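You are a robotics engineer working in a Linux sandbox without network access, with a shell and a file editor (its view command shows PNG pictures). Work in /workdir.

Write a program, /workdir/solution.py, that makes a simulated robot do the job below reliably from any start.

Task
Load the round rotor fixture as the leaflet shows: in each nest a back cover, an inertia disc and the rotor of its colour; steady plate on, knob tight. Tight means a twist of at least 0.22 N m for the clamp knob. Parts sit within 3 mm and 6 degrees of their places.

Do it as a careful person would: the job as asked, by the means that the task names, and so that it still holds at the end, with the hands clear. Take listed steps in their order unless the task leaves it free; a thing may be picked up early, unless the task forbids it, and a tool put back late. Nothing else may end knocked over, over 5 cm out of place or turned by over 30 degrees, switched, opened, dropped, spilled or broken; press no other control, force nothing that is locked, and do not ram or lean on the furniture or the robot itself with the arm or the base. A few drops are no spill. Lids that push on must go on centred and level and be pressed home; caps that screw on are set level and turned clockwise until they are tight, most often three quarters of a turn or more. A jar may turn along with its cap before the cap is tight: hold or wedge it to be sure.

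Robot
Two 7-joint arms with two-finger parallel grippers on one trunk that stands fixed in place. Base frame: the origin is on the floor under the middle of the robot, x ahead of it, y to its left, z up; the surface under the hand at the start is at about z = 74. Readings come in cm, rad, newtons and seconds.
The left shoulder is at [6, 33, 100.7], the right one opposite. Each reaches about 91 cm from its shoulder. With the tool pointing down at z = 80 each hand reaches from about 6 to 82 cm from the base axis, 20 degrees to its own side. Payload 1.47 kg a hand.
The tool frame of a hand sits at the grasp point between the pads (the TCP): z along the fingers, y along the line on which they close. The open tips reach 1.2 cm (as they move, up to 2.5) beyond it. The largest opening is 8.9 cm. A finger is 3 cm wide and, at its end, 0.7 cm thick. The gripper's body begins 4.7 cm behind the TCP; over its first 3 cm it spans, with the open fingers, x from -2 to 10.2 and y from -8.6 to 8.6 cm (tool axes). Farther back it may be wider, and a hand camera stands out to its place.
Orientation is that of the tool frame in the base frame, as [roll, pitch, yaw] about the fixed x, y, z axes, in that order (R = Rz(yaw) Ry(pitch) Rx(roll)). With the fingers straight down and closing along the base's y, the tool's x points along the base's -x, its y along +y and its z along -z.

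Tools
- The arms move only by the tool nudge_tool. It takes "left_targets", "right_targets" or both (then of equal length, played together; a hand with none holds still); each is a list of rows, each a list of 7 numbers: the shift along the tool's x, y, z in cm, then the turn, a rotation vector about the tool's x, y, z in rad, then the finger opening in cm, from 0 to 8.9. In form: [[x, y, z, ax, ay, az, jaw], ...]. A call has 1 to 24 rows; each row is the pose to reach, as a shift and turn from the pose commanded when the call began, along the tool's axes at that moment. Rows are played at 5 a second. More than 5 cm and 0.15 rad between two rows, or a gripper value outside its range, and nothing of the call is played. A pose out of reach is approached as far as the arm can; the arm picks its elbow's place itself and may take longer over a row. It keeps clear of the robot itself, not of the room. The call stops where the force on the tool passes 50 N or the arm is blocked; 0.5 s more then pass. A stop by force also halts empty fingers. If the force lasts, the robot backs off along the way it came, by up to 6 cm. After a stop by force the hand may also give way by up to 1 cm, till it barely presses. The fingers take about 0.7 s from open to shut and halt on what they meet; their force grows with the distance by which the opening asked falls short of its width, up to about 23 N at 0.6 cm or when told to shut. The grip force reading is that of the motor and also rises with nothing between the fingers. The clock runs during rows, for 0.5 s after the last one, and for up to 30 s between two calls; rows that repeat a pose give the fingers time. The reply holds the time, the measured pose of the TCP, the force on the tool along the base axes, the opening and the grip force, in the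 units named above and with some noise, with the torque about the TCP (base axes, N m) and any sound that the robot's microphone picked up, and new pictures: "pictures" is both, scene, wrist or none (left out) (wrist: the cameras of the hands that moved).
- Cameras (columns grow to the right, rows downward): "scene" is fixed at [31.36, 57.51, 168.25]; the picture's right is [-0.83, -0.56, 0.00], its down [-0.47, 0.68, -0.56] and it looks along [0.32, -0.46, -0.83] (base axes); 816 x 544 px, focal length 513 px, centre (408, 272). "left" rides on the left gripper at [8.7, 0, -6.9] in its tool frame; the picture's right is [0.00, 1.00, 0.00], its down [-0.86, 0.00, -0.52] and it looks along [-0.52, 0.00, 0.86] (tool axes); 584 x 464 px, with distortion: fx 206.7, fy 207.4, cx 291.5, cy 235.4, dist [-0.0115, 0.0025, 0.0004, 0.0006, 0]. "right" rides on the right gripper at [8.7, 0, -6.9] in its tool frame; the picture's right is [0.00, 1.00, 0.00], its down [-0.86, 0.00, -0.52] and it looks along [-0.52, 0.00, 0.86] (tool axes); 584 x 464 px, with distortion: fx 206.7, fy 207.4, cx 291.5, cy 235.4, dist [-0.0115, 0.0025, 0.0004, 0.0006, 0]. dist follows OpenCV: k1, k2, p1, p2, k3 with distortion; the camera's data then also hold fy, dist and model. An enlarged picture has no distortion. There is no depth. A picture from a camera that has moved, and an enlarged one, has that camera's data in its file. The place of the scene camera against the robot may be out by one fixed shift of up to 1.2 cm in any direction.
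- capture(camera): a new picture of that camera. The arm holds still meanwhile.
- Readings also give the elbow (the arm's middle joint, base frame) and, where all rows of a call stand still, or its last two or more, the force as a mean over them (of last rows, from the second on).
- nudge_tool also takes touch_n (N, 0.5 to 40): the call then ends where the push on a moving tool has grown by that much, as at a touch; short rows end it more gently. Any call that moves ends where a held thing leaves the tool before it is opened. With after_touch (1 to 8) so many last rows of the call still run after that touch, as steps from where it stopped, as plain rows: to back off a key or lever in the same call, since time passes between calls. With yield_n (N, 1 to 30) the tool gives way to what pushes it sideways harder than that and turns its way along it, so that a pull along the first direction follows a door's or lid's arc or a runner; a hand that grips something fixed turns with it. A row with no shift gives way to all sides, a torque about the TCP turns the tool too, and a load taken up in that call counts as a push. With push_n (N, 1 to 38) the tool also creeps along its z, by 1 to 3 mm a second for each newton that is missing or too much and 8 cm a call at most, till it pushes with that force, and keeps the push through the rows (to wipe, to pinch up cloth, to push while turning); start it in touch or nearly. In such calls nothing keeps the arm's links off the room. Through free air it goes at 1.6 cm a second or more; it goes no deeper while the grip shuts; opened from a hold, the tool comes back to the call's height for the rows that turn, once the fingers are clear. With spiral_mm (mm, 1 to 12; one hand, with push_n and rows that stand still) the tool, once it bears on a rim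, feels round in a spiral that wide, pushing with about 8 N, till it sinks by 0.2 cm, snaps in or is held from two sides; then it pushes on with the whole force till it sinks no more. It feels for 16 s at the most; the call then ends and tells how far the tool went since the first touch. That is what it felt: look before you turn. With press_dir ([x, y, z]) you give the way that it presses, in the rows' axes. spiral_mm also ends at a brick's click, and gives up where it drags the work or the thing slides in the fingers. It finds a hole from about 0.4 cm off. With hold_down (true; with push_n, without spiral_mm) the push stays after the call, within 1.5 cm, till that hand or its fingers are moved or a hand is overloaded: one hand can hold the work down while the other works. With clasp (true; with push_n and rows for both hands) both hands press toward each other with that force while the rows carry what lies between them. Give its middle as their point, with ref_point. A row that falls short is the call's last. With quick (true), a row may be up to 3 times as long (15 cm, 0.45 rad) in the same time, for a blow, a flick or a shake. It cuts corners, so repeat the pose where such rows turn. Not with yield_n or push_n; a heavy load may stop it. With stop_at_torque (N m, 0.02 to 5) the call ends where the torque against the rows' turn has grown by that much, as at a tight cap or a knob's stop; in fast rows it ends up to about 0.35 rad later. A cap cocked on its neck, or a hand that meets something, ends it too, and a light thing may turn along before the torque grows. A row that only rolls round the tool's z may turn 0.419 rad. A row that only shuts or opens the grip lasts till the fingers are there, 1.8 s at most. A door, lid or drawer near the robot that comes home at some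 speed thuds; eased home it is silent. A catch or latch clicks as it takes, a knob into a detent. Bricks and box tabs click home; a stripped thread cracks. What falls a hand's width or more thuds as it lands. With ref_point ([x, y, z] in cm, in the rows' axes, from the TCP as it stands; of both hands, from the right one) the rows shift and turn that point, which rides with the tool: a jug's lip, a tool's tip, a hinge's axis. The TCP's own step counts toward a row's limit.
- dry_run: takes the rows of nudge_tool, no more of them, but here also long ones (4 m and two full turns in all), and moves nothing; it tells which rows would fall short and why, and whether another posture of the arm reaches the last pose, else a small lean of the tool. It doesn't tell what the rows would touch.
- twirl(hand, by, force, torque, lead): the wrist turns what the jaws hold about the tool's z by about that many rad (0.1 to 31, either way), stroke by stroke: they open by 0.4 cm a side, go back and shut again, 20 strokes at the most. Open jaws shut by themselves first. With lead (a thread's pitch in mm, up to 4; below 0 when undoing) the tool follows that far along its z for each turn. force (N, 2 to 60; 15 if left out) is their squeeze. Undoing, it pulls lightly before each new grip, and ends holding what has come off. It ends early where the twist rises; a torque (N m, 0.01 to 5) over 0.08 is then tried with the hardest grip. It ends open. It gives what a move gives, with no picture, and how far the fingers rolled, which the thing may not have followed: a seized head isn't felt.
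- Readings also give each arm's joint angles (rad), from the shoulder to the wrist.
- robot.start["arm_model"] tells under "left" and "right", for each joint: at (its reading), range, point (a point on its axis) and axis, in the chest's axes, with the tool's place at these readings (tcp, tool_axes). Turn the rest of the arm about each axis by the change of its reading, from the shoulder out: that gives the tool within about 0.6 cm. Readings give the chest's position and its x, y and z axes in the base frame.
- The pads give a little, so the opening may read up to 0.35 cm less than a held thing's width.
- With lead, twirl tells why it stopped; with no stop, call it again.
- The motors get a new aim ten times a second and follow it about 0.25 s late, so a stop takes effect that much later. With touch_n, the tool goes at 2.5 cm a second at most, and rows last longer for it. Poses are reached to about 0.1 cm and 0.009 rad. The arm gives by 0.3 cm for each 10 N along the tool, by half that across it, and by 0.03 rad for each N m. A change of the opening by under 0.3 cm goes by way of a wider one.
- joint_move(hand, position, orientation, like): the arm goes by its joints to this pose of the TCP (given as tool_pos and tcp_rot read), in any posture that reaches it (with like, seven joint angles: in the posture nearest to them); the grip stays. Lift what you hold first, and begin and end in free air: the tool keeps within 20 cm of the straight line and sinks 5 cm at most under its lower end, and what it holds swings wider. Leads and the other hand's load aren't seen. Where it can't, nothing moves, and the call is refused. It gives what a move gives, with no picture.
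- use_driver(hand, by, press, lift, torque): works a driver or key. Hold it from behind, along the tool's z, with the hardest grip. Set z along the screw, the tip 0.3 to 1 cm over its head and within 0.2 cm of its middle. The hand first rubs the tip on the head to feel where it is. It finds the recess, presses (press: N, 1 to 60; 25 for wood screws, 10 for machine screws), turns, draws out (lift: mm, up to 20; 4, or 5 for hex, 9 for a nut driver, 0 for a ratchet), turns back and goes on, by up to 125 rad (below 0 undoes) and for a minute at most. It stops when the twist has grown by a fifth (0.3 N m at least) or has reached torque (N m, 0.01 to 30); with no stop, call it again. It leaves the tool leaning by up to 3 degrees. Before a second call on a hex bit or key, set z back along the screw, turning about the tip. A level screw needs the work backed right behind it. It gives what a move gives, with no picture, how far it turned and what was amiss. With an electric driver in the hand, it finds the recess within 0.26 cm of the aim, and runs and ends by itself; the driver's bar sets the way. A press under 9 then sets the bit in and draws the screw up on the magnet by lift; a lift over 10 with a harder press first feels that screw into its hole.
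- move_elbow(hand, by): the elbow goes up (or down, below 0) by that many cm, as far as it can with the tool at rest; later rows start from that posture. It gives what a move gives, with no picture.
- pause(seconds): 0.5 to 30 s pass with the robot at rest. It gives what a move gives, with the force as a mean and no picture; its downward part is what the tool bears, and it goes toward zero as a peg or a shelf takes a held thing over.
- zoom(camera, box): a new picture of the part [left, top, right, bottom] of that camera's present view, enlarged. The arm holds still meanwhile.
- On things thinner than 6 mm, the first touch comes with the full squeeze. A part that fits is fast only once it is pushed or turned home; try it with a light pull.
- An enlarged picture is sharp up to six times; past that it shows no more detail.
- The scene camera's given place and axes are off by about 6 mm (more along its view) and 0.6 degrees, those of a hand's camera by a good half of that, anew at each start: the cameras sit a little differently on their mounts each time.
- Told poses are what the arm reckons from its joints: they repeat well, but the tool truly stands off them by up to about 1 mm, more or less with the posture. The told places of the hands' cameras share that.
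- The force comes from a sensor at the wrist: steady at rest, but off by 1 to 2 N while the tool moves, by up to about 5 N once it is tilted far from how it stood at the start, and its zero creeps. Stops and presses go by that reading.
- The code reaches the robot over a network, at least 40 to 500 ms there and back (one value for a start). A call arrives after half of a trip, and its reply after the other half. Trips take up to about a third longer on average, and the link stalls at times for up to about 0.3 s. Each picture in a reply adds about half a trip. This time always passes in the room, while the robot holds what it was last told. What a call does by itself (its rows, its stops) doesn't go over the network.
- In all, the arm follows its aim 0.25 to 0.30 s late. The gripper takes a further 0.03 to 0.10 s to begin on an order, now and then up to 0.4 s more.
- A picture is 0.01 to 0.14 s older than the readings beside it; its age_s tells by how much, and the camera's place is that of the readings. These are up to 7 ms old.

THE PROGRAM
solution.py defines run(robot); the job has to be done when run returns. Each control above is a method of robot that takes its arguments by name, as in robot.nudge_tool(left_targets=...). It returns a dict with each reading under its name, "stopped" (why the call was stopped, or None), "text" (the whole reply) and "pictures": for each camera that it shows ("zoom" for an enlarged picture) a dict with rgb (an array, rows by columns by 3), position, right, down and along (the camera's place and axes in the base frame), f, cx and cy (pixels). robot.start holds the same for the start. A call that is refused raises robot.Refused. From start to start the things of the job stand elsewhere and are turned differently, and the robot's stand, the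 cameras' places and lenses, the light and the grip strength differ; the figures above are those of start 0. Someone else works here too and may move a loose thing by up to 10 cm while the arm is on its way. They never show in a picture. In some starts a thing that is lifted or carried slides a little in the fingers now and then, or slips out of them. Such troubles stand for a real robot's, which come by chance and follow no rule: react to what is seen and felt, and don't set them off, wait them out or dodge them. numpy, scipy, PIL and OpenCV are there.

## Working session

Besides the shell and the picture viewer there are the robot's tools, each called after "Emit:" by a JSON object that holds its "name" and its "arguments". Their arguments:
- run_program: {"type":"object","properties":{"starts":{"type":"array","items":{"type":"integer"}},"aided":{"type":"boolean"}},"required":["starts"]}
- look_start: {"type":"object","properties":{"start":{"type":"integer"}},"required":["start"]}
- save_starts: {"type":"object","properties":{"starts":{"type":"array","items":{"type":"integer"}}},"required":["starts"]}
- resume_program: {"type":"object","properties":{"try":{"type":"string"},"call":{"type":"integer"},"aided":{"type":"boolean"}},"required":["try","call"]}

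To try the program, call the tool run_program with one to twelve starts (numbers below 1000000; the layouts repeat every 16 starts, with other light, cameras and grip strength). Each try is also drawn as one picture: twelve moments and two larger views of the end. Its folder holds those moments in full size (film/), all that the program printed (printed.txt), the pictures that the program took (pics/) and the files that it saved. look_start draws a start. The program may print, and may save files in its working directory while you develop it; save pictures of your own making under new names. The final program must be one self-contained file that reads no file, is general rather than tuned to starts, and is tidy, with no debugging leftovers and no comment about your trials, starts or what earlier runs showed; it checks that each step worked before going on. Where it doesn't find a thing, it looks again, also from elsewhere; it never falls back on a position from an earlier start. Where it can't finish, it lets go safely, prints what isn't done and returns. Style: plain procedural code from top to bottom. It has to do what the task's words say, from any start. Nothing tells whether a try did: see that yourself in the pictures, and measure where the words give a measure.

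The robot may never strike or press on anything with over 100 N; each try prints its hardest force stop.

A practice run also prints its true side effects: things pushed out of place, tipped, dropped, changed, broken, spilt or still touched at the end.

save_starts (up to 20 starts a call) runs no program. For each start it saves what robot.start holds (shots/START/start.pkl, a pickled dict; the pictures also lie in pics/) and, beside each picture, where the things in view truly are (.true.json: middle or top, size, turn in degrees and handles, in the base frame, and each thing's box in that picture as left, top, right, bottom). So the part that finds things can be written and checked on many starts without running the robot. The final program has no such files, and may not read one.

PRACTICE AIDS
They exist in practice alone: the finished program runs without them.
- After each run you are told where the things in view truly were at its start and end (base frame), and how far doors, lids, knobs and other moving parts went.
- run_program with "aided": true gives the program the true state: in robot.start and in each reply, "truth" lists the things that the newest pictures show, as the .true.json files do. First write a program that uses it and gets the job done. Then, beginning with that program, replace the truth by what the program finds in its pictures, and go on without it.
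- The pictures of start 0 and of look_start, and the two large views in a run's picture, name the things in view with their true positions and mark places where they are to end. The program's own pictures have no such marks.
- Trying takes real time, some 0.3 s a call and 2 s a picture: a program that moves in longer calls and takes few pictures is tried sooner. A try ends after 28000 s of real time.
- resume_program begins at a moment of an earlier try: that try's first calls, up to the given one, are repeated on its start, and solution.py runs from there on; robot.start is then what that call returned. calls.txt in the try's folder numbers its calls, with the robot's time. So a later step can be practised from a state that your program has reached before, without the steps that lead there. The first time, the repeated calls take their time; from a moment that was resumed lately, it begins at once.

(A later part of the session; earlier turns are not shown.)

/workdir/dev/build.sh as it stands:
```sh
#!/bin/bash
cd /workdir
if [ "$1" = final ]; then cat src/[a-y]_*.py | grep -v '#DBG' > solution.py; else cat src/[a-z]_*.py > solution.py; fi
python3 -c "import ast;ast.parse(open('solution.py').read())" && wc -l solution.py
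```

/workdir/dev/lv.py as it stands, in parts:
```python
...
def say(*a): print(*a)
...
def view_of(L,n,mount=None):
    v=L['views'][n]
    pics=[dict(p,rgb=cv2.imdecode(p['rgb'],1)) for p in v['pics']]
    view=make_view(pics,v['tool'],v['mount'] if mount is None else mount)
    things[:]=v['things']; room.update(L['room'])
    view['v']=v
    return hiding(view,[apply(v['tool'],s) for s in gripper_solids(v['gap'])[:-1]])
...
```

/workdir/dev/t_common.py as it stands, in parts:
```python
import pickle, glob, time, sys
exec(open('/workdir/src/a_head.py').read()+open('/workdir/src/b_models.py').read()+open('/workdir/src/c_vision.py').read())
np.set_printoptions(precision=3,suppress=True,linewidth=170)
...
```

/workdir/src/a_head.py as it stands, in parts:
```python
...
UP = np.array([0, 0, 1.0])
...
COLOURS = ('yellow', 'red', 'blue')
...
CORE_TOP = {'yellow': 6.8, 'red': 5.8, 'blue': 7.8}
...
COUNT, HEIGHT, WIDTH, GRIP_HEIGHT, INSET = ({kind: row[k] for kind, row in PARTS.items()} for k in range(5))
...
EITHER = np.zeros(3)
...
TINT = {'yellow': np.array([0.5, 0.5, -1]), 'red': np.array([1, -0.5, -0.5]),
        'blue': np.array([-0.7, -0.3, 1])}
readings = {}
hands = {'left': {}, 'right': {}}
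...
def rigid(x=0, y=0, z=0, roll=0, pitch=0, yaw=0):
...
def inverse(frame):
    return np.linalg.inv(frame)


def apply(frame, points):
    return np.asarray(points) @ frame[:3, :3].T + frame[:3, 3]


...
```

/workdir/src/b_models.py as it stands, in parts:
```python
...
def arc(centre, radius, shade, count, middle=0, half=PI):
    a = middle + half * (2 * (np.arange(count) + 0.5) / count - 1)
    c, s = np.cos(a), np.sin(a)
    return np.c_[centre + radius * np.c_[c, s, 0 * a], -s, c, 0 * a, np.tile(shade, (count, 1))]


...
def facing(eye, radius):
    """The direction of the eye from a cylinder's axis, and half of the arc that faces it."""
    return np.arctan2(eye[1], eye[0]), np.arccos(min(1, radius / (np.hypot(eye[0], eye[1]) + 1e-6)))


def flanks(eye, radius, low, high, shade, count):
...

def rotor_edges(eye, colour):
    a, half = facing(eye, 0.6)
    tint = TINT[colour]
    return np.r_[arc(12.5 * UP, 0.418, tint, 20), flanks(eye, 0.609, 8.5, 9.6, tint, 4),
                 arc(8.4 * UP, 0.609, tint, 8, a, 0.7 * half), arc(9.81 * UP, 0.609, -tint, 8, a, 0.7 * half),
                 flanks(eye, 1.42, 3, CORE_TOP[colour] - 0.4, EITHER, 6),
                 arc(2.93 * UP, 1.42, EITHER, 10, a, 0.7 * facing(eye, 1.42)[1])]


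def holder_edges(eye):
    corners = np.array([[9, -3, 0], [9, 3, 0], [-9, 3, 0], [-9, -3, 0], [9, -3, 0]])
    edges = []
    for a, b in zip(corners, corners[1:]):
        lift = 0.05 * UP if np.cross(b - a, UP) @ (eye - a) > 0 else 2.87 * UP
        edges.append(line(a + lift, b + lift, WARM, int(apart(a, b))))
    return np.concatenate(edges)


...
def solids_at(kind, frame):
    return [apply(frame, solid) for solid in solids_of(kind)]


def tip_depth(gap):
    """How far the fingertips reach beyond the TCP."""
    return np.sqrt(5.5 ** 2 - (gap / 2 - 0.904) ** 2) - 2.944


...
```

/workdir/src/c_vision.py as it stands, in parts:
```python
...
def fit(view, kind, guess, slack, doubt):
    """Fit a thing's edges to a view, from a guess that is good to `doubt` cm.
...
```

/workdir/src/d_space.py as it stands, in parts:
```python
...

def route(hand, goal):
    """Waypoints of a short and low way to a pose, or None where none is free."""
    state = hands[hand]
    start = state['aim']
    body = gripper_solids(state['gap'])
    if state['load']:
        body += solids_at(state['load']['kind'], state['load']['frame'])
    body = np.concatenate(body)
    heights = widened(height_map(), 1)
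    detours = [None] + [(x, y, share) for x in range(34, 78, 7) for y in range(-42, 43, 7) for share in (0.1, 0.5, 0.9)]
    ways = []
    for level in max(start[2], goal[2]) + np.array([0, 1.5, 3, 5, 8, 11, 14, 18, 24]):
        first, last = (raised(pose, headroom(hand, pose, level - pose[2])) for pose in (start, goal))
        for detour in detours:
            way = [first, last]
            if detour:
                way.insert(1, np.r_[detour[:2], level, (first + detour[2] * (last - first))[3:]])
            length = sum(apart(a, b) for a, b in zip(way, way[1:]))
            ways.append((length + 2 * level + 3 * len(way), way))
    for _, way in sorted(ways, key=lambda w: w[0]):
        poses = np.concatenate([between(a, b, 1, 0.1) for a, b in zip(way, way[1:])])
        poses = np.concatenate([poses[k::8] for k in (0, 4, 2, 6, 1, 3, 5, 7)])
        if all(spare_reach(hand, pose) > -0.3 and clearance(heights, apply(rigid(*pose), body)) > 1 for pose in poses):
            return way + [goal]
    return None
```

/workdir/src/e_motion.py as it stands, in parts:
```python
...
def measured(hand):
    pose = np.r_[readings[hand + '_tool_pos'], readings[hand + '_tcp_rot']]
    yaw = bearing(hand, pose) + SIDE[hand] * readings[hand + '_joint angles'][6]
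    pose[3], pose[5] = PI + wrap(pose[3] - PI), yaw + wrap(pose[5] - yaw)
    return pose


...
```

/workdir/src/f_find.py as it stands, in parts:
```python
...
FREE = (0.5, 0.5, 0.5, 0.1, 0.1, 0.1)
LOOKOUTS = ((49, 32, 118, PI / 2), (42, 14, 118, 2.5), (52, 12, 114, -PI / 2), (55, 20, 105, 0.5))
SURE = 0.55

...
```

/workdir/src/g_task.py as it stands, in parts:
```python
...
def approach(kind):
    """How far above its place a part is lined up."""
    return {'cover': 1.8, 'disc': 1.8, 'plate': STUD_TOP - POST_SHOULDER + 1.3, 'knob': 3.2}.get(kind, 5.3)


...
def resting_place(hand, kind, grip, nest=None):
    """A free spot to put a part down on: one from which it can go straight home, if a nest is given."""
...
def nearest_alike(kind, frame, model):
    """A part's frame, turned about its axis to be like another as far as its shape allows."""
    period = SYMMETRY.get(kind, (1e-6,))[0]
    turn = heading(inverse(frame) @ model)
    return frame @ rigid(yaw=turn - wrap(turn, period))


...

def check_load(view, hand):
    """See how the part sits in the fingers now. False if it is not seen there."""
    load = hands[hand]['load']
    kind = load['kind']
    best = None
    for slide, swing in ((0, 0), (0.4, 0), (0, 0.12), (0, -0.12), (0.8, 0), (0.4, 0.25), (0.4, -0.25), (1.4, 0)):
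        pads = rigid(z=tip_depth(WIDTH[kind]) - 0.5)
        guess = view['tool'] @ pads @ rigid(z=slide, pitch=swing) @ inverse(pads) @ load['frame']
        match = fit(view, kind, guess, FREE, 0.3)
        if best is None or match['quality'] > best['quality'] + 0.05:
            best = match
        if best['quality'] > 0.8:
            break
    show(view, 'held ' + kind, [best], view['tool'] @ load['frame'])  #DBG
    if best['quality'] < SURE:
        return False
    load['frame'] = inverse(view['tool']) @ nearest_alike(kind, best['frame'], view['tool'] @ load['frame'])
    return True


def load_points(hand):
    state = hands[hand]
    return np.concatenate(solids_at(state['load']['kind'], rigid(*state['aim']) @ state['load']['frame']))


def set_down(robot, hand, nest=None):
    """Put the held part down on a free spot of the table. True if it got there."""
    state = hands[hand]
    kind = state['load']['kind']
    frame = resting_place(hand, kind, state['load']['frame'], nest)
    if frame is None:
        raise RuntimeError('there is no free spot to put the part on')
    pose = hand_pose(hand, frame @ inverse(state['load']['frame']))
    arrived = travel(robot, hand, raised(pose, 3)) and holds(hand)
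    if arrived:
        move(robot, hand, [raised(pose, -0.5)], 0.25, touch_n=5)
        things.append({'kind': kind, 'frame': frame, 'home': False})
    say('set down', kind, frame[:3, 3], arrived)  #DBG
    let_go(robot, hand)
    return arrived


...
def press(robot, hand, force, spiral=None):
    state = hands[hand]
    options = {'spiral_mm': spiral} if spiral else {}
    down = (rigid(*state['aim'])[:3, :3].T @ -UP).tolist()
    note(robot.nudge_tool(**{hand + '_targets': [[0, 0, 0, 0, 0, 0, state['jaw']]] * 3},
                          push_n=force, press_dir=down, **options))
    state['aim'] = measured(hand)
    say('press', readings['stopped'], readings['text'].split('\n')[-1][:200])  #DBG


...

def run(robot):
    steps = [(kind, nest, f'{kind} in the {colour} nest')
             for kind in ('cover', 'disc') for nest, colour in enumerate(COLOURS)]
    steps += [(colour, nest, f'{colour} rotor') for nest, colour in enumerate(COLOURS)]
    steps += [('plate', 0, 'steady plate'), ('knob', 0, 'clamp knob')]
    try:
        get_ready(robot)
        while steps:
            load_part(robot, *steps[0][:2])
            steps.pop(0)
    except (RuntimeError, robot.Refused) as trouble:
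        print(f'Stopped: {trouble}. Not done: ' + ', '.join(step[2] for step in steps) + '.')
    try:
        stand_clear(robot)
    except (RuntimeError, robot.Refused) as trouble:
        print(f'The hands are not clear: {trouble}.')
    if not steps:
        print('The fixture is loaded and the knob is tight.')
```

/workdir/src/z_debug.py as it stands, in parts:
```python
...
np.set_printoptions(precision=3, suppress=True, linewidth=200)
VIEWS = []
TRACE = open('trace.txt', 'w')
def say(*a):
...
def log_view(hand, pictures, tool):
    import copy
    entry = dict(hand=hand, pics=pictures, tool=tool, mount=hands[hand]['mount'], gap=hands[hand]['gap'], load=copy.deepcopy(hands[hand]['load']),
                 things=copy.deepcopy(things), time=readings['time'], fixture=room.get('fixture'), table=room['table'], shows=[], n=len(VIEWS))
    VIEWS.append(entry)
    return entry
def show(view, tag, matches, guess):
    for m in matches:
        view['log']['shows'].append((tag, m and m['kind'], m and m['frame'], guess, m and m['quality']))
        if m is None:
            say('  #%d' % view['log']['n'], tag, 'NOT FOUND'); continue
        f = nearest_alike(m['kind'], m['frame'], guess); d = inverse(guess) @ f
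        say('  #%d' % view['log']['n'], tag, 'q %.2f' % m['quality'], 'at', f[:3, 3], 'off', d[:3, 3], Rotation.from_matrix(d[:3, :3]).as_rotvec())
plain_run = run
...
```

View /tmp/a.png

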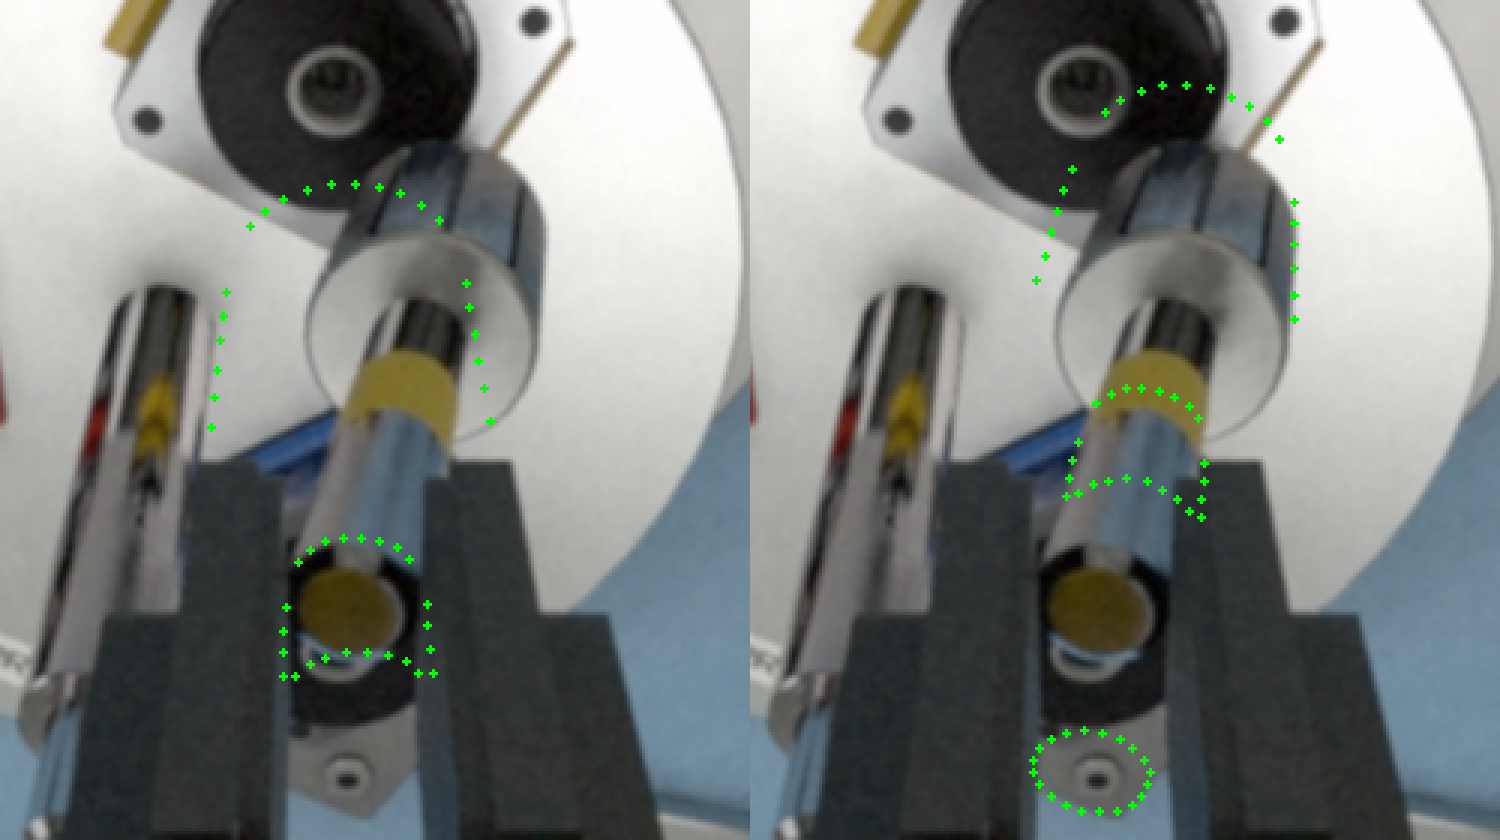

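```bash
cd /workdir; python3 - <<'EOF'
p='src/g_task.py'; s=open(p).read()
old=s[s.index("def check_load"):s.index("def load_points")]
new='''def check_load(view, hand):
    """See how the part sits in the fingers now, where it may have slid or swung. False if it is not seen."""
    load = hands[hand]['load']
    kind = load['kind']
    pads = rigid(z=tip_depth(WIDTH[kind]) - 0.5)
    slides = np.arange(0, grip_depth(load), 0.35)
    best, score = None, 0
    for swing in (0, 0.1, -0.1, 0.22, -0.22, 0.4, -0.4):
        for slide in slides:
            frame = pads @ rigid(pitch=swing) @ inverse(pads) @ load['frame'] @ rigid(z=-slide)
            match = fit(view, kind, view['tool'] @ frame, HELD, 0.3)
            if match['quality'] - 0.3 * abs(swing) > score:
                best, score = match, match['quality'] - 0.3 * abs(swing)
        if score > 0.7:
            break
    show(view, 'held ' + kind, [best], view['tool'] @ load['frame'])  #DBG
    if score < 0.5:
        return False
    load['frame'] = inverse(view['tool']) @ nearest_alike(kind, best['frame'], view['tool'] @ load['frame'])
    return True


'''
s=s.replace(old,new)
s=s.replace("'knob': 3.2}.get(kind, 5.3)","'knob': 3.2}.get(kind, 6.8)")
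s=s.replace("""    frame = resting_place(hand, kind, state['load']['frame'], nest)
""","""    frame = resting_place(hand, kind, state['load']['frame'], nest)
    if kind in COLOURS:
        raise RuntimeError('rotor trouble')
""")
open(p,'w').write(s)
p='src/f_find.py'; s=open(p).read()
s=s.replace("SURE = 0.55","HELD = (0.5, 0.5, 0.5, 0.006, 0.006, 0.1)\nSURE = 0.55").replace("(42, 14, 118, 2.5)","(42, 14, 116, 2.2)")
open(p,'w').write(s)
p='src/d_space.py'; s=open(p).read()
s=s.replace("""        body += solids_at(state['load']['kind'], state['load']['frame'])
""","""        for slide in (0, max(0, grip_depth(state['load']) - 1)):
            body += solids_at(state['load']['kind'], state['load']['frame'] @ rigid(z=-slide))
""")
s=s.replace("def route(",'''def grip_depth(load):
    """How far a held part could slide down before it left the fingers."""
    tips = apply(inverse(load['frame']), [[x, 0, tip_depth(WIDTH[load['kind']])] for x in (-1, 1)])
    return max(HEIGHT[load['kind']] - tips[:, 2].min(), 0.3)


def route(''')
open(p,'w').write(s)
p='src/b_models.py'; s=open(p).read()
old=s[s.index("def rotor_edges"):s.index("def holder_edges")]
new='''def rotor_edges(eye, colour):
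    a, half = facing(eye, 0.6)
    tint = TINT[colour]
    return np.r_[arc(12.5 * UP, 0.418, tint, 20), flanks(eye, 0.609, 8.5, 9.6, tint, 4),
                 arc(8.4 * UP, 0.609, tint, 8, a, 0.7 * half), arc(9.81 * UP, 0.609, -tint, 8, a, 0.7 * half),
                 flanks(eye, 1.42, 3, CORE_TOP[colour] - 0.4, EITHER, 6),
                 arc(2.93 * UP, 1.42, EITHER, 10, a, 0.7 * facing(eye, 1.42)[1])]


'''
s=s.replace(old,new); open(p,'w').write(s)
p='src/e_motion.py'; s=open(p).read()
s=s.replace("""            state['aim'] = measured(hand)
            return False""","""            if not stopped: say(readings['text'])  #DBG
            state['aim'] = measured(hand) if stopped else batch[-1]
            return False""")
open(p,'w').write(s)
p='src/z_debug.py'; s=open(p).read()
s=s.replace("shows=[], n=len(VIEWS))","shows=[], n=len(VIEWS), truth=TRUTH[0])")
s=s.replace("VIEWS = []","VIEWS = []\nTRUTH = [None]")
s=s.replace("""        say('  #%d' % view['log']['n'], tag, 'q %.2f' % m['quality'], 'at', f[:3, 3], 'off', d[:3, 3], Rotation.from_matrix(d[:3, :3]).as_rotvec())""",
"""        err = ''
        if view['log']['truth'] and m['kind'] in HEIGHT:
            mid = apply(f, HEIGHT[m['kind']] / 2 * UP)
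            word = {'cover': 'cover', 'disc': 'disc', 'knob': 'knob', 'plate': 'plate'}.get(m['kind'], m['kind'])
            c = [np.array(t['middle']) for t in view['log']['truth'] if word in t['name'] and 'middle' in t]
            if c: err = 'ERR %s' % (mid - min(c, key=lambda p: np.linalg.norm(p - mid))).round(2)
        say('  #%d' % view['log']['n'], tag, 'q %.2f' % m['quality'], 'at', f[:3, 3].round(2), 'off', d[:3, 3].round(2), Rotation.from_matrix(d[:3, :3]).as_rotvec(), err)""")
s=s.replace("""def run(robot):
    try:
        plain_run(robot)""","""class Spy:
    def __init__(self, robot): self.r = robot
    def __getattr__(self, name):
        f = getattr(self.r, name)
        if name == 'zoom':
            def g(**k):
                reply = f(**k); TRUTH[0] = reply.get('truth'); return reply
            return g
        return f
def run(robot):
    try:
        plain_run(Spy(robot))""")
open(p,'w').write(s)
EOF
dev/build.sh; python3 -c "
import json,glob
f=sorted(glob.glob('/workdir/shots/*/pics/*scene.true.json'))[0]; print(open(f).read()[:700])"
cat > /tmp/t1.py <<'EOF'
__name__='x'
exec(open('/workdir/dev/lv.py').read())
def show(view,tag,ms,guess):
    m=ms[0]; d=inverse(guess)@nearest_alike(m['kind'],m['frame'],guess); print(tag,'%.2f'%m['quality'],(inverse(view['tool'])@m['frame'])[:3,3],d[:3,3],Rotation.from_matrix(d[:3,:3]).as_rotvec())
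L=load('014')
import copy
for v in L['views']:
    if v['load']:
        view=view_of(L,v['n']); hands[v['hand']]['load']=copy.deepcopy(v['load']); t=time.time(); print(v['n'],end=' '); check_load(view,v['hand']); print('   ',round(time.time()-t,2))
EOF
python3 /tmp/t1.py
```

```text
1203 solution.py
{"time_s": 0.0, "things": [{"name": "small back cover", "centre": [66.7, 22.5, 74.9], "size": [5.7, 5.7, 1.8], "yaw": -89.0, "tilt": 0, "foot_top_z": [74.0, 75.8], "box": [342, 303, 379, 339]}, {"name": "small inertia disc", "centre": [73.4, -2.6, 74.7], "size": [4.2, 4.2, 1.4], "yaw": -49.0, "tilt": 0, "foot_top_z": [74.0, 75.4], "box": [393, 218, 411, 235]}, {"name": "red banded short rotor", "centre": [64.9, -34.3, 80.8], "size": [2.9, 2.9, 12.5], "yaw": -92.0, "tilt": 0, "foot_top_z": [74.6, 87.1], "box": [496, 119, 509, 155]}, {"name": "small back cover", "centre": [55.7, 33.1, 74.9], "size": [5.7, 5.7, 1.8], "yaw": -116.0, "tilt": 0, "foot_top_z": [74.0, 75.8], "box": [354, 371, 394, 4
11 held cover 0.73 [-0.542 -0.007  2.922] [-0.049  0.007 -0.096] [-0.003  0.001  0.001]
    0.07
14 held cover 0.78 [-0.589 -0.008  3.291] [-0.173  0.009 -0.437] [ 0.002 -0.008  0.003]
    0.07
15 held cover 0.79 [-0.581 -0.01   3.286] [ 0.001  0.002 -0.   ] [ 0.  0. -0.]
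    0.05
18 held cover 0.74 [-0.5   -0.012  2.934] [-0.127  0.011 -0.133] [-0.001 -0.002  0.006]
    0.05
21 held disc 0.89 [-0.563 -0.005  3.096] [-0.055  0.006 -0.112] [-0.002  0.006 -0.   ]
    0.03
24 held disc 0.76 [-1.074  0.019  2.911] [ 0.012 -0.019  0.019] [-0.001  0.002 -0.   ]
    0.03
25 held disc 0.76 [-1.358  0.03   3.051] [0.048 0.001 0.128] [ 0.001 -0.003 -0.   ]
    0.02
26 held disc 0.73 [-0.903  0.019  2.798] [-0.019  0.002 -0.02 ] [0.001 0.003 0.   ]
    0.04
28 held disc 0.92 [-0.545 -0.012  3.138] [-0.086  0.012 -0.175] [-0.002  0.006 -0.   ]
    0.03
31 held disc 0.80 [-0.986 -0.009  3.154] [ 0.027  0.009 -0.167] [0.    0.004 0.   ]
    0.03
34 held yellow 0.42 [-2.909 -0.069 14.482] [-2.826  0.055 -3.7  ] [0.001 0.218 0.   ]
    0.95
```

```bash
cd /workdir; sed -i "s/np.array(t\['middle'\]) for t in view\['log'\]\['truth'\] if word in t\['name'\] and 'middle' in t/np.array(t['centre']) for t in view['log']['truth'] if word in t['name'] and 'centre' in t/" src/z_debug.py; dev/build.sh
```

```text
1203 solution.py
```

Emit:
{"name": "run_program", "arguments": {"starts": [1,2,3], "aided": true}}

```text
start 1: the program ran to its end; ended at 707 s after 343 calls; force stops 0; side effects: none; picture: runs/015_start1/film.png
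truly, at the start (base frame, cm): small back cover middle [57.2, 14.2, 74.9], turned -102.0 degrees; small inertia disc middle [39.6, 3.9, 74.7], turned 141.0 degrees; red banded short rotor middle [65.7, -41.0, 80.8], turned -104.0 degrees; small back cover middle [42.4, 14.3, 74.9], turned -84.0 degrees; small inertia disc middle [67.9, 21.2, 74.7], turned -87.0 degrees; yellow banded short rotor middle [68.6, -29.4, 80.8], turned -104.0 degrees; small back cover middle [38.9, 39.5, 74.9], turned -162.0 degrees; small inertia disc middle [63.3, 38.2, 74.7], turned 128.0 degrees; blue banded short rotor middle [67.1, -35.2, 80.8], turned -104.0 degrees; steady plate middle [44.3, -38.5, 75.1], turned -119.0 degrees; clamp knob middle [43.4, -17.6, 75.2], turned -68.0 degrees
truly, at the end (base frame, cm): small back cover middle [55.2, -10.2, 77.5], turned 150.0 degrees; small inertia disc middle [55.2, -10.3, 78.6], turned 97.0 degrees; red banded short rotor middle [55.2, 1.2, 83.2], turned -89.0 degrees; small back cover middle [55.2, 1.3, 77.5], turned -60.0 degrees; small inertia disc middle [55.2, 1.2, 78.6], turned 8.0 degrees; yellow banded short rotor middle [65.2, -4.5, 83.2], turned -85.0 degrees; small back cover middle [65.2, -4.5, 77.5], turned -180.0 degrees; small inertia disc middle [65.2, -4.6, 78.6], turned 94.0 degrees; blue banded short rotor middle [55.2, -10.2, 83.2], turned -74.0 degrees; steady plate middle [60.2, -4.4, 87.9], turned -90.0 degrees; clamp knob middle [43.4, -17.6, 75.2], turned -68.0 degrees
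Stopped: the left hand finds no way out. Not done: steady plate, clamp knob.
The hands are not clear: the left hand finds no way out.
48 views; 13 plans; 14 presses; 13 stops; 1 not found

start 2: the program ran to its end; ended at 1335 s after 611 calls; force stops 0; side effects: none; picture: runs/015_start2/film.png
truly, at the start (base frame, cm): small back cover middle [57.2, 15.0, 74.9], turned -78.0 degrees; small inertia disc middle [77.1, 7.1, 74.7], turned 101.0 degrees; red banded short rotor middle [69.8, -36.0, 80.8], turned -99.0 degrees; small back cover middle [62.2, 27.2, 74.9], turned 72.0 degrees; small inertia disc middle [68.5, 13.5, 74.7], turned -82.0 degrees; yellow banded short rotor middle [71.6, -24.2, 80.8], turned -99.0 degrees; small back cover middle [60.9, 41.7, 74.9], turned -160.0 degrees; small inertia disc middle [71.9, 31.3, 74.7], turned 147.0 degrees; blue banded short rotor middle [70.7, -30.1, 80.8], turned -99.0 degrees; steady plate middle [50.9, -26.7, 75.1], turned -168.0 degrees; clamp knob middle [42.0, -39.5, 75.2], turned 14.0 degrees
truly, at the end (base frame, cm): small back cover middle [70.2, -4.5, 77.5], turned -90.0 degrees; small inertia disc middle [60.2, -10.3, 78.6], turned 99.0 degrees; red banded short rotor middle [60.2, 1.3, 83.2], turned -41.0 degrees; small back cover middle [60.2, -10.3, 77.5], turned -30.0 degrees; small inertia disc middle [60.2, 1.3, 78.6], turned 18.0 degrees; yellow banded short rotor middle [70.2, -4.5, 83.2], turned -67.0 degrees; small back cover middle [60.2, 1.3, 77.5], turned 30.0 degrees; small inertia disc middle [70.2, -4.5, 78.6], turned 100.0 degrees; blue banded short rotor middle [60.2, -10.3, 83.2], turned -71.0 degrees; steady plate middle [50.9, 12.0,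 75.1], turned -90.0 degrees; clamp knob middle [42.0, -39.5, 75.2], turned 14.0 degrees
Stopped: the part would not go in. Not done: steady plate, clamp knob.
74 views; 19 plans; 44 presses; 1 stops; 1 not found

start 3: the program ran to its end; ended at 1156 s after 507 calls; force stops 0; side effects: none; picture: runs/015_start3/film.png
truly, at the start (base frame, cm): small back cover middle [52.7, 20.4, 74.9], turned -72.0 degrees; small inertia disc middle [42.1, 5.7, 74.7], turned -45.0 degrees; red banded short rotor middle [70.1, -34.1, 80.8], turned -82.0 degrees; small back cover middle [43.2, 18.9, 74.9], turned -112.0 degrees; small inertia disc middle [63.5, 20.9, 74.7], turned -109.0 degrees; yellow banded short rotor middle [68.5, -22.2, 80.8], turned -82.0 degrees; small back cover middle [49.3, 32.2, 74.9], turned -88.0 degrees; small inertia disc middle [63.5, 39.3, 74.7], turned 121.0 degrees; blue banded short rotor middle [69.3, -28.1, 80.8], turned -82.0 degrees; steady plate middle [36.9, -12.8, 75.1], turned 145.0 degrees; clamp knob middle [48.5, -36.0, 75.2], turned 3.0 degrees; short rotor holder middle [69.3, -28.1, 75.4], turned -82.0 degrees
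truly, at the end (base frame, cm): small back cover middle [55.3, -5.2, 77.5], turned 150.0 degrees; small inertia disc middle [55.3, -5.2, 78.6], turned -109.0 degrees; red banded short rotor middle [55.1, 6.2, 83.3], turned -6.0 degrees; small back cover middle [55.2, 6.3, 77.5], turned 30.0 degrees; small inertia disc middle [55.3, 6.3, 78.6], turned -1.0 degrees; yellow banded short rotor middle [65.2, 0.5, 83.2], turned -68.0 degrees; small back cover middle [65.2, 0.5, 77.5], turned -90.0 degrees; small inertia disc middle [65.2, 0.5, 78.6], turned 151.0 degrees; blue banded short rotor middle [55.3, -5.2, 83.2], turned -49.0 degrees; steady plate middle [57.8, -0.9, 87.9], turned 151.0 degrees; clamp knob middle [48.5, -36.0, 75.2], turned 3.0 degrees
Stopped: the part would not go in. Not done: steady plate, clamp knob.
67 views; 18 plans; 31 presses; 2 stops; 4 not found
```

```bash
cd /workdir; grep -v "seen \|^[0-9]* go " runs/015_start1/trace.txt | cut -c1-200 | awk 'NR<140'
```

```text
46 calibrated right 5 [ 9.077 -0.073 -7.335] [58.464 -4.527 76.664] -0.0022460902893463833 0.16476099656279125
73 calibrated left 5 [ 9.077 -0.086 -7.64 ] [58.489 -4.472 76.585] 0.0027093738582335534 0.24793468420187592
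73 === plan cover 0 left [39.311 39.623 76.846  3.142  0.     0.319] direct True cost 1.0
104   #10 pick cover q 0.88 at [38.91 39.5  73.98] off [ 0.03  0.01 -0.05] [-0.    -0.     0.003] ERR [ 0.01  0.   -0.02]
109 gripped cover left gap 5.73 err [ 0.003 -0.006 -0.048] [-0.4, 0.2, 0.1]
118   #11 held cover q 0.76 at [65.05 -4.42 78.31] off [0.02 0.02 0.02] [-0.001 -0.    -0.006] ERR [-0.05 -0.02 -0.09]
118   #11 base cover q 0.29 at [58.49 -4.5  76.59] off [-0.   -0.03  0.  ] [-0.    -0.    -0.001] 
118 line up cover [-0.023 -0.054 -0.021  0.001  0.     0.005]
123 lower cover 0 [ 0.029 -0.036 -0.006] [-0.6, 0.7, 0.0] 5.73
127   #12 placed cover q 0.64 at [65.14 -4.51 76.56] off [ 0.06 -0.02 -0.02] [ 0.    -0.    -0.001] ERR [-0.06 -0.01 -0.04]
127 === plan cover 1 right [42.332 14.683 76.845  3.142 -0.     1.678] direct True cost 3.6
141   #13 pick cover q 0.91 at [42.36 14.24 74.01] off [ 0.01  0.02 -0.01] [-0.    -0.    -0.001] ERR [-0.04 -0.06  0.01]
146 gripped cover right gap 5.67 err [-0.089  0.031  0.047] [0.7, 0.3, 0.2]
152   #14 held cover q 0.77 at [55.14  1.23 78.55] off [0.02 0.02 0.03] [-0.    -0.    -0.001] ERR [-0.06  0.03  0.05]
152   #14 base cover q 0.22 at [58.45 -4.49 76.65] off [-0.01  0.04 -0.01] [0. 0. 0.] 
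152 line up cover [ 0.013  0.038 -0.047  0.     0.     0.001]
157 lower cover 0 [ 0.023  0.029 -0.017] [0.3, 0.3, 0.4] 5.67
161   #15 placed cover q 0.72 at [55.2   1.25 76.64] off [-0.01 -0.04 -0.01] [-0.  0. -0.] ERR [ 0.   -0.05  0.04]
161 === plan cover 2 left [57.635 13.937 76.845  3.142  0.    -0.191] direct True cost 1.9
174   #16 pick cover q 0.87 at [57.18 14.16 73.97] off [ 0.13  0.04 -0.05] [-0.    -0.    -0.009] ERR [-0.03 -0.04 -0.03]
180 gripped cover left gap 5.73 err [ 0.035  0.017 -0.101] [-0.3, 0.1, 0.0]
187   #17 held cover q 0.72 at [ 55.22 -10.16  78.44] off [-0.04  0.01  0.  ] [-0.005  0.004 -0.001] ERR [ 0.03  0.03 -0.06]
187   #17 base cover q 0.16 at [58.45 -4.47 76.58] off [-0.04  0.   -0.01] [-0.  0. -0.] 
187 line up cover [-0.039 -0.014 -0.001  0.005 -0.004  0.001]
192 lower cover 0 [ 0.022 -0.023 -0.032] [-0.9, 0.6, 0.4] 5.73
196   #18 placed cover q 0.77 at [ 55.24 -10.24  76.57] off [ 0.02  0.05 -0.01] [-0.    -0.     0.002] ERR [ 0.04 -0.04 -0.03]
196 === plan disc 0 left [63.682 38.231 76.999  3.142  0.     0.082] direct True cost 1.1
204   #19 pick disc q 1.00 at [63.3  38.14 74.02] off [ 0.07 -0.04 -0.  ] [-0.  0. -0.] ERR [-0.   -0.06  0.02]
209 gripped disc left gap 4.2 err [ 0.022 -0.008  0.203] [-0.2, 0.7, 2.3]
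216   #20 held disc q 0.85 at [65.08 -4.33 79.45] off [-0.13  0.02 -0.19] [-0.001  0.006 -0.   ] ERR [-0.01  0.06 -0.05]
216   #20 base disc q 0.39 at [65.13 -4.51 76.56] off [-0.02  0.01 -0.  ] [ 0.     0.    -0.001] ERR [-0.08 -0.01 -0.04]
216 line up disc [ 0.125 -0.125  0.189  0.001 -0.006 -0.   ]
221 lower disc 0 [ 0.085  0.006 -0.01 ] [-0.8, 0.4, -0.1] 4.2
225   #21 placed disc q 0.91 at [65.2  -4.5  77.88] off [ 0.06  0.04 -0.  ] [-0.  0.  0.] ERR [-0.   -0.   -0.02]
225 === plan disc 1 left [68.243 21.27  76.999  3.142  0.    -0.07 ] direct True cost 0.3
231   #22 pick disc q 1.00 at [67.86 21.24 74.02] off [ 0.05 -0.07 -0.  ] [0. 0. 0.] ERR [-0.04  0.04  0.02]
236 gripped disc left gap 4.17 err [-0.078  0.008  0.093] [-0.3, 0.2, -0.1]
242   #23 held disc q 0.93 at [55.2   1.19 79.57] off [-0.03  0.01 -0.08] [-0.001  0.005 -0.   ] ERR [-0.01 -0.   -0.03]
242   #23 base disc q 0.39 at [55.2   1.3  76.63] off [ 0.04 -0.02 -0.01] [-0.     0.     0.004] ERR [-0.   -0.    0.03]
242 line up disc [ 0.041  0.08   0.078  0.001 -0.005 -0.   ]
248 lower disc 0 [ 0.038 -0.052 -0.034] [-0.6, 0.5, 0.3] 4.17
251   #24 placed disc q 0.89 at [55.26  1.24 77.89] off [-0.05 -0.07 -0.  ] [-0. -0.  0.] ERR [-0.04  0.04 -0.01]
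251 === plan disc 2 left [39.86   3.623 76.999  3.142 -0.    -0.804] direct True cost 0.0
259   #25 pick disc q 1.00 at [39.6   3.9  74.02] off [ 0.05 -0.04 -0.  ] [ 0.  0. -0.] ERR [-0.    0.    0.02]
263 gripped disc left gap 4.17 err [-0.012  0.03  -0.068] [-0.2, 0.3, -0.2]
269   #26 held disc q 0.90 at [ 55.25 -10.13  79.68] off [-0.05  0.01 -0.05] [-0.     0.005  0.   ] ERR [ 0.05 -0.03 -0.02]
269   #26 base disc q 0.40 at [ 55.26 -10.29  76.58] off [0.03 0.04 0.01] [-0.    -0.    -0.013] ERR [ 0.06 -0.09 -0.02]
269 line up disc [ 0.043 -0.125  0.057  0.    -0.005  0.   ]
274 lower disc 0 [ 0.016  0.01  -0.016] [-0.5, 0.4, -0.1] 4.17
278   #27 placed disc q 0.88 at [ 55.28 -10.27  77.88] off [-0.01  0.02 -0.  ] [-0.  0.  0.] ERR [-0.02  0.03 -0.02]
278 === plan yellow 0 right [ 68.572 -29.418  85.472   3.142  -0.      0.184] direct True cost -1.5
290   #28 pick yellow q 0.95 at [ 68.54 -29.37  74.63] off [-0.04  0.04  0.  ] [-0.  0. -0.] ERR [-0.06  0.03  0.08]
297 gripped yellow right gap 1.2 err [0.021 0.004 0.047] [0.1, 0.4, 0.2]
304   #29 held yellow q 0.88 at [64.99 -4.5  83.96] off [0.02 0.01 0.02] [-0.006 -0.001  0.   ] ERR [-0.01  0.01  0.11]
304   #29 base yellow q 0.86 at [65.17 -4.52 77.88] off [-0.02 -0.03  0.  ] [ 0. -0. -0.] ERR [-0.03 -0.02 -0.02]
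304 line up yellow [ 0.122 -0.051 -0.018  0.006  0.001 -0.   ]
316 lower yellow 0 [-0.041  0.007 -0.009] [0.6, 0.5, -1.7] 1.2
320   #30 placed yellow q 1.00 at [65.14 -4.55 77.07] off [-0.04 -0.01  0.  ] [-0. -0.  0.] ERR [-0.06  0.05  0.12]
320 === plan red 1 right [ 65.634 -41.059  85.472   3.142  -0.     -0.256] direct True cost -1.9
326   #31 pick red q 0.97 at [ 65.63 -41.    74.62] off [-0.    0.05 -0.  ] [ 0.  0. -0.] ERR [-0.06 -0.01  0.07]
332 gripped red right gap 1.2 err [ 0.073  0.046 -0.09 ] [0.3, -0.2, 0.5]
340   #32 held red q 0.96 at [55.19  1.15 83.9 ] off [ 0.04 -0.01  0.  ] [-0.004 -0.002  0.   ] ERR [-0.05 -0.04  0.05]
340   #32 base red q 0.87 at [55.25  1.23 77.89] off [-0.01  0.01  0.  ] [-0.  0.  0.] ERR [-0.05  0.03 -0.01]
340 line up red [ 0.057 -0.001 -0.003  0.004  0.002  0.   ]
353 lower red 0 [-0.045  0.032 -0.032] [0.6, 0.6, -1.7] 1.2
357   #33 placed red q 0.98 at [55.21  1.23 77.07] off [-0.04 -0.    0.  ] [-0. -0. -0.] ERR [0.02 0.03 0.12]
357 === plan blue 2 right [ 67.093 -35.252  85.471   3.142  -0.      0.   ] direct True cost -1.8
363   #34 pick blue q 0.95 at [ 67.14 -35.19  74.62] off [ 0.04  0.07 -0.  ] [-0.  0.  0.] ERR [0.04 0.02 0.07]
368 gripped blue right gap 1.2 err [ 0.004 -0.026 -0.04 ] [0.5, 0.6, 0.4]
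375   #35 held blue q 0.78 at [ 55.16 -10.29  83.83] off [ 0.03 -0.    0.04] [ 0.002 -0.002 -0.   ] ERR [-0.04  0.02  0.08]
375   #35 base blue q 0.88 at [ 55.22 -10.28  77.88] off [ 0.01 -0.06  0.  ] [0. 0. 0.] ERR [-0.08  0.02 -0.02]
375 line up blue [ 0.046 -0.036 -0.038 -0.002  0.002  0.   ]
388 lower blue 0 [0.038 0.039 0.028] [0.8, 0.5, -1.7] 1.2
392   #36 placed blue q 0.97 at [ 55.22 -10.3   77.05] off [-0.01 -0.02 -0.01] [-0.001  0.    -0.   ] ERR [ 0.03 -0.    0.1 ]
392 === plan plate 0 right [ 42.734 -37.677  77.486   3.142   0.      0.538] direct True cost -1.7
398   #37 pick plate q 0.76 at [ 42.78 -37.68  74.06] off [ 0.   -0.04  0.03] [ 0.     0.    -0.002] ERR [-1.52  0.82  0.06]
402 gripped plate right gap 3.36 err [ 0.02   0.075 -0.073] [0.6, 0.1, 0.3]
410   #38 held plate q 0.74 at [58.54 -4.53 91.81] off [0.01 0.05 0.03] [-0.002  0.001  0.002] ERR [-1.66  0.07  0.11]
410   #38 base plate q 0.42 at [58.45 -4.48 76.66] off [-0.01  0.05  0.  ] [-0. -0.  0.] 
410 line up plate [-0.026 -0.015 -0.032 -0.    -0.002 -0.002]
420 lower plate 0 [ 0.052 -0.004  0.296] [0.6, 0.4, 0.7] 3.36
427 press stopped in row 3 (right hand): it sank and bears again, or is held from two sides; the commanded pose is now the measured one stopped in row 3 (right hand): it sank and bears again, or is he
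428 lower plate 1 [0.    0.02  0.296] [0.7, 0.6, 0.7] 3.36
436 press stopped in row 3 (right hand): it sank and bears again, or is held from two sides; the commanded pose is now the measured one stopped in row 3 (right hand): it sank and bears again, or is he
438 lower plate 2 [ 0.01  -0.01   0.286] [0.3, 0.3, 0.6] 3.36
442   #39 held plate q 0.71 at [58.42 -4.56 91.82] off [-0.02 -0.02  0.04] [-0.001  0.004  0.026] ERR [-1.67 -0.06  0.12]
442   #39 base plate q 0.41 at [58.47 -4.49 76.66] off [0.   0.04 0.  ] [ 0.    -0.     0.001] 
442 line up plate [ 0.01   0.054 -0.037 -0.004 -0.003 -0.026]
452 lower plate 0 [0.042 0.017 0.313] [0.5, 0.4, 0.3] 3.36
458 press stopped in row 3 (right hand): it sank and bears again, or is held from two sides; the commanded pose is now the measured one stopped in row 3 (right hand): it sank and bears again, or is he
460 lower plate 1 [0.    0.01  0.303] [1.1, 0.8, 0.6] 3.36
465 press stopped in row 3 (right hand): it sank and bears again, or is held from two sides; the commanded pose is now the measured one stopped in row 3 (right hand): it sank and bears again, or is he
467 lower plate 2 [-0.01   0.01   0.303] [0.3, 0.3, 0.6] 3.36
471   #40 held plate q 0.73 at [58.51 -4.51 91.79] off [0.01 0.01 0.02] [ 0.003 -0.001  0.004] ERR [-1.7  -0.03  0.09]
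471   #40 base plate q 0.43 at [58.47 -4.49 76.66] off [0.   0.03 0.  ] [-0.    -0.     0.001] 
471 line up plate [-0.002  0.036 -0.016 -0.001  0.004 -0.003]
481 lower plate 0 [0.028 0.041 0.3  ] [0.6, 0.4, 0.2] 3.36
487 press stopped in row 3 (right hand): it sank and bears again, or is held from two sides; the commanded pose is now the measured one stopped in row 3 (right hand): it sank and bears again, or is he
489 lower plate 1 [0.01 0.02 0.31] [0.7, 0.2, 0.7] 3.36
495 press stopped in row 3 (right hand): it sank and bears again, or is held from two sides; the commanded pose is now the measured one stopped in row 3 (right hand): it sank and bears again, or is he
496 lower plate 2 [0.02 0.01 0.3 ] [0.9, 0.5, 0.6] 3.36
506 set down plate [46.    12.    74.025] True
508 === plan plate 0 left [46.    12.    77.48   3.142 -0.    -1.047] direct True cost -0.5
520   #41 pick plate q 0.71 at [46.03 11.94 74.  ] off [ 0.03 -0.06 -0.03] [-0.     0.     0.006] ERR [-1.67 -0.06 -0.  ]
524 gripped plate left gap 3.36 err [ 0.076  0.016 -0.014] [-0.6, 0.5, -0.1]
531   #42 held plate q 0.73 at [58.43 -4.35 91.7 ] off [-0.04 -0.03 -0.02] [-0.003  0.001 -0.002] ERR [-1.67 -0.06 -0.  ]
531   #42 base plate q 0.45 at [58.5  -4.48 76.58] off [ 0.01 -0.   -0.  ] [-0. -0. -0.] 
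531 line up plate [ 0.009 -0.042  0.023  0.001 -0.003  0.002]
541 lower plate 0 [-0.001 -0.03   0.301] [-0.4, 0.3, 0.3] 3.36
548 press stopped in row 3 (left hand): it sank and bears again, or is held from two sides; the commanded pose is now the measured one stopped in row 3 (left hand): it sank and bears again, or is held
550 lower plate 1 [ 0.    -0.03   0.271] [-0.3, 0.1, 0.5] 3.36
558 press stopped in row 3 (left hand): it sank and bears again, or is held from two sides; the commanded pose is now the measured one stopped in row 3 (left hand): it sank and bears again, or is held
559 lower plate 2 [0.    0.    0.261] [-0.5, 0.2, -0.1] 3.36
564   #43 held plate q 0.71 at [58.5  -4.42 91.79] off [-0.   -0.02  0.03] [-0.005  0.002 -0.012] ERR [-1.7   0.08 -0.01]
564   #43 base plate q 0.46 at [58.49 -4.45 76.58] off [ 0.    0.02 -0.  ] [-0.    -0.    -0.001] 
564 line up plate [ 0.007  0.02  -0.031  0.001 -0.005  0.011]
574 lower plate 0 [ 0.058 -0.034  0.302] [-0.3, 0.3, 0.0] 3.36
578 press stopped in row 3 (left hand): it sank and bears again, or is held from two sides; the commanded pose is now the measured one stopped in row 3 (left hand): it sank and bears again, or is held
580 lower plate 1 [ 0.02  -0.04   0.312] [-0.3, 0.2, 0.3] 3.36
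586 press stopped in row 3 (left hand): it sank and bears again, or is held from two sides; the commanded pose is now the measured one stopped in row 3 (left hand): it sank and bears again, or is held
588 lower plate 2 [ 0.03  -0.02   0.302] [-0.7, 0.3, 0.4] 3.36
592   #44 held plate q 0.69 at [58.44 -4.42 91.77] off [-0.   -0.01  0.01] [-0.011  0.009 -0.006] ERR [-1.65 -0.04 -0.03]
592   #44 base plate q 0.42 at [58.5  -4.47 76.58] off [ 0.01  0.   -0.  ] [-0. -0. -0.] 
592 line up plate [ 0.004  0.041 -0.014 -0.002 -0.014  0.006]
603 lower plate 0 [0.015 0.006 0.305] [-0.6, 0.3, 0.1] 3.36
609 press stopped in row 3 (left hand): it sank and bears again, or is held from two sides; the commanded pose is now the measured one stopped in row 3 (left hand): it sank and bears again, or is held
611 lower plate 1 [ 0.03  -0.01   0.305] [-0.5, 0.2, 0.1] 3.36
616 press stopped in row 3 (left hand): it sank and bears again, or is held from two sides; the commanded pose is now the measured one stopped in row 3 (left hand): it sank and bears again, or is held
618 lower plate 2 [0.    0.    0.275] [-0.6, 0.4, 0.1] 3.36
628 set down plate [46.    12.    74.025] True
630 === plan plate 0 left [46.    12.    77.48   3.142 -0.    -1.047] direct True cost -0.5
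634   #45 pick plate q 0.72 at [46.06 12.   74.01] off [-0.03  0.05 -0.01] [-0.     0.    -0.006] ERR [-1.64  0.    0.01]
639 gripped plate left gap 3.36 err [-0.032  0.01  -0.009] [-0.7, 0.3, 0.0]
645   #46 held plate q 0.73 at [58.46 -4.48 91.72] off [-0.02  0.01 -0.04] [-0.003  0.001 -0.001] ERR [-1.64  0.02  0.02]
645   #46 base plate q 0.42 at [58.52 -4.46 76.59] off [0.03 0.01 0.  ] [ 0.    -0.    -0.001] 
645 line up plate [ 0.004  0.007  0.038  0.001 -0.003  0.   ]
655 lower plate 0 [ 0.022 -0.055  0.281] [-0.5, 0.2, 0.0] 3.36
662 press stopped in row 3 (left hand): it sank and bears again, or is held from two sides; the commanded pose is now the measured one stopped in row 3 (left hand): it sank and bears again, or is held
664 lower plate 1 [ 0.03  -0.01   0.281] [-0.6, 0.5, 0.1] 3.36
```

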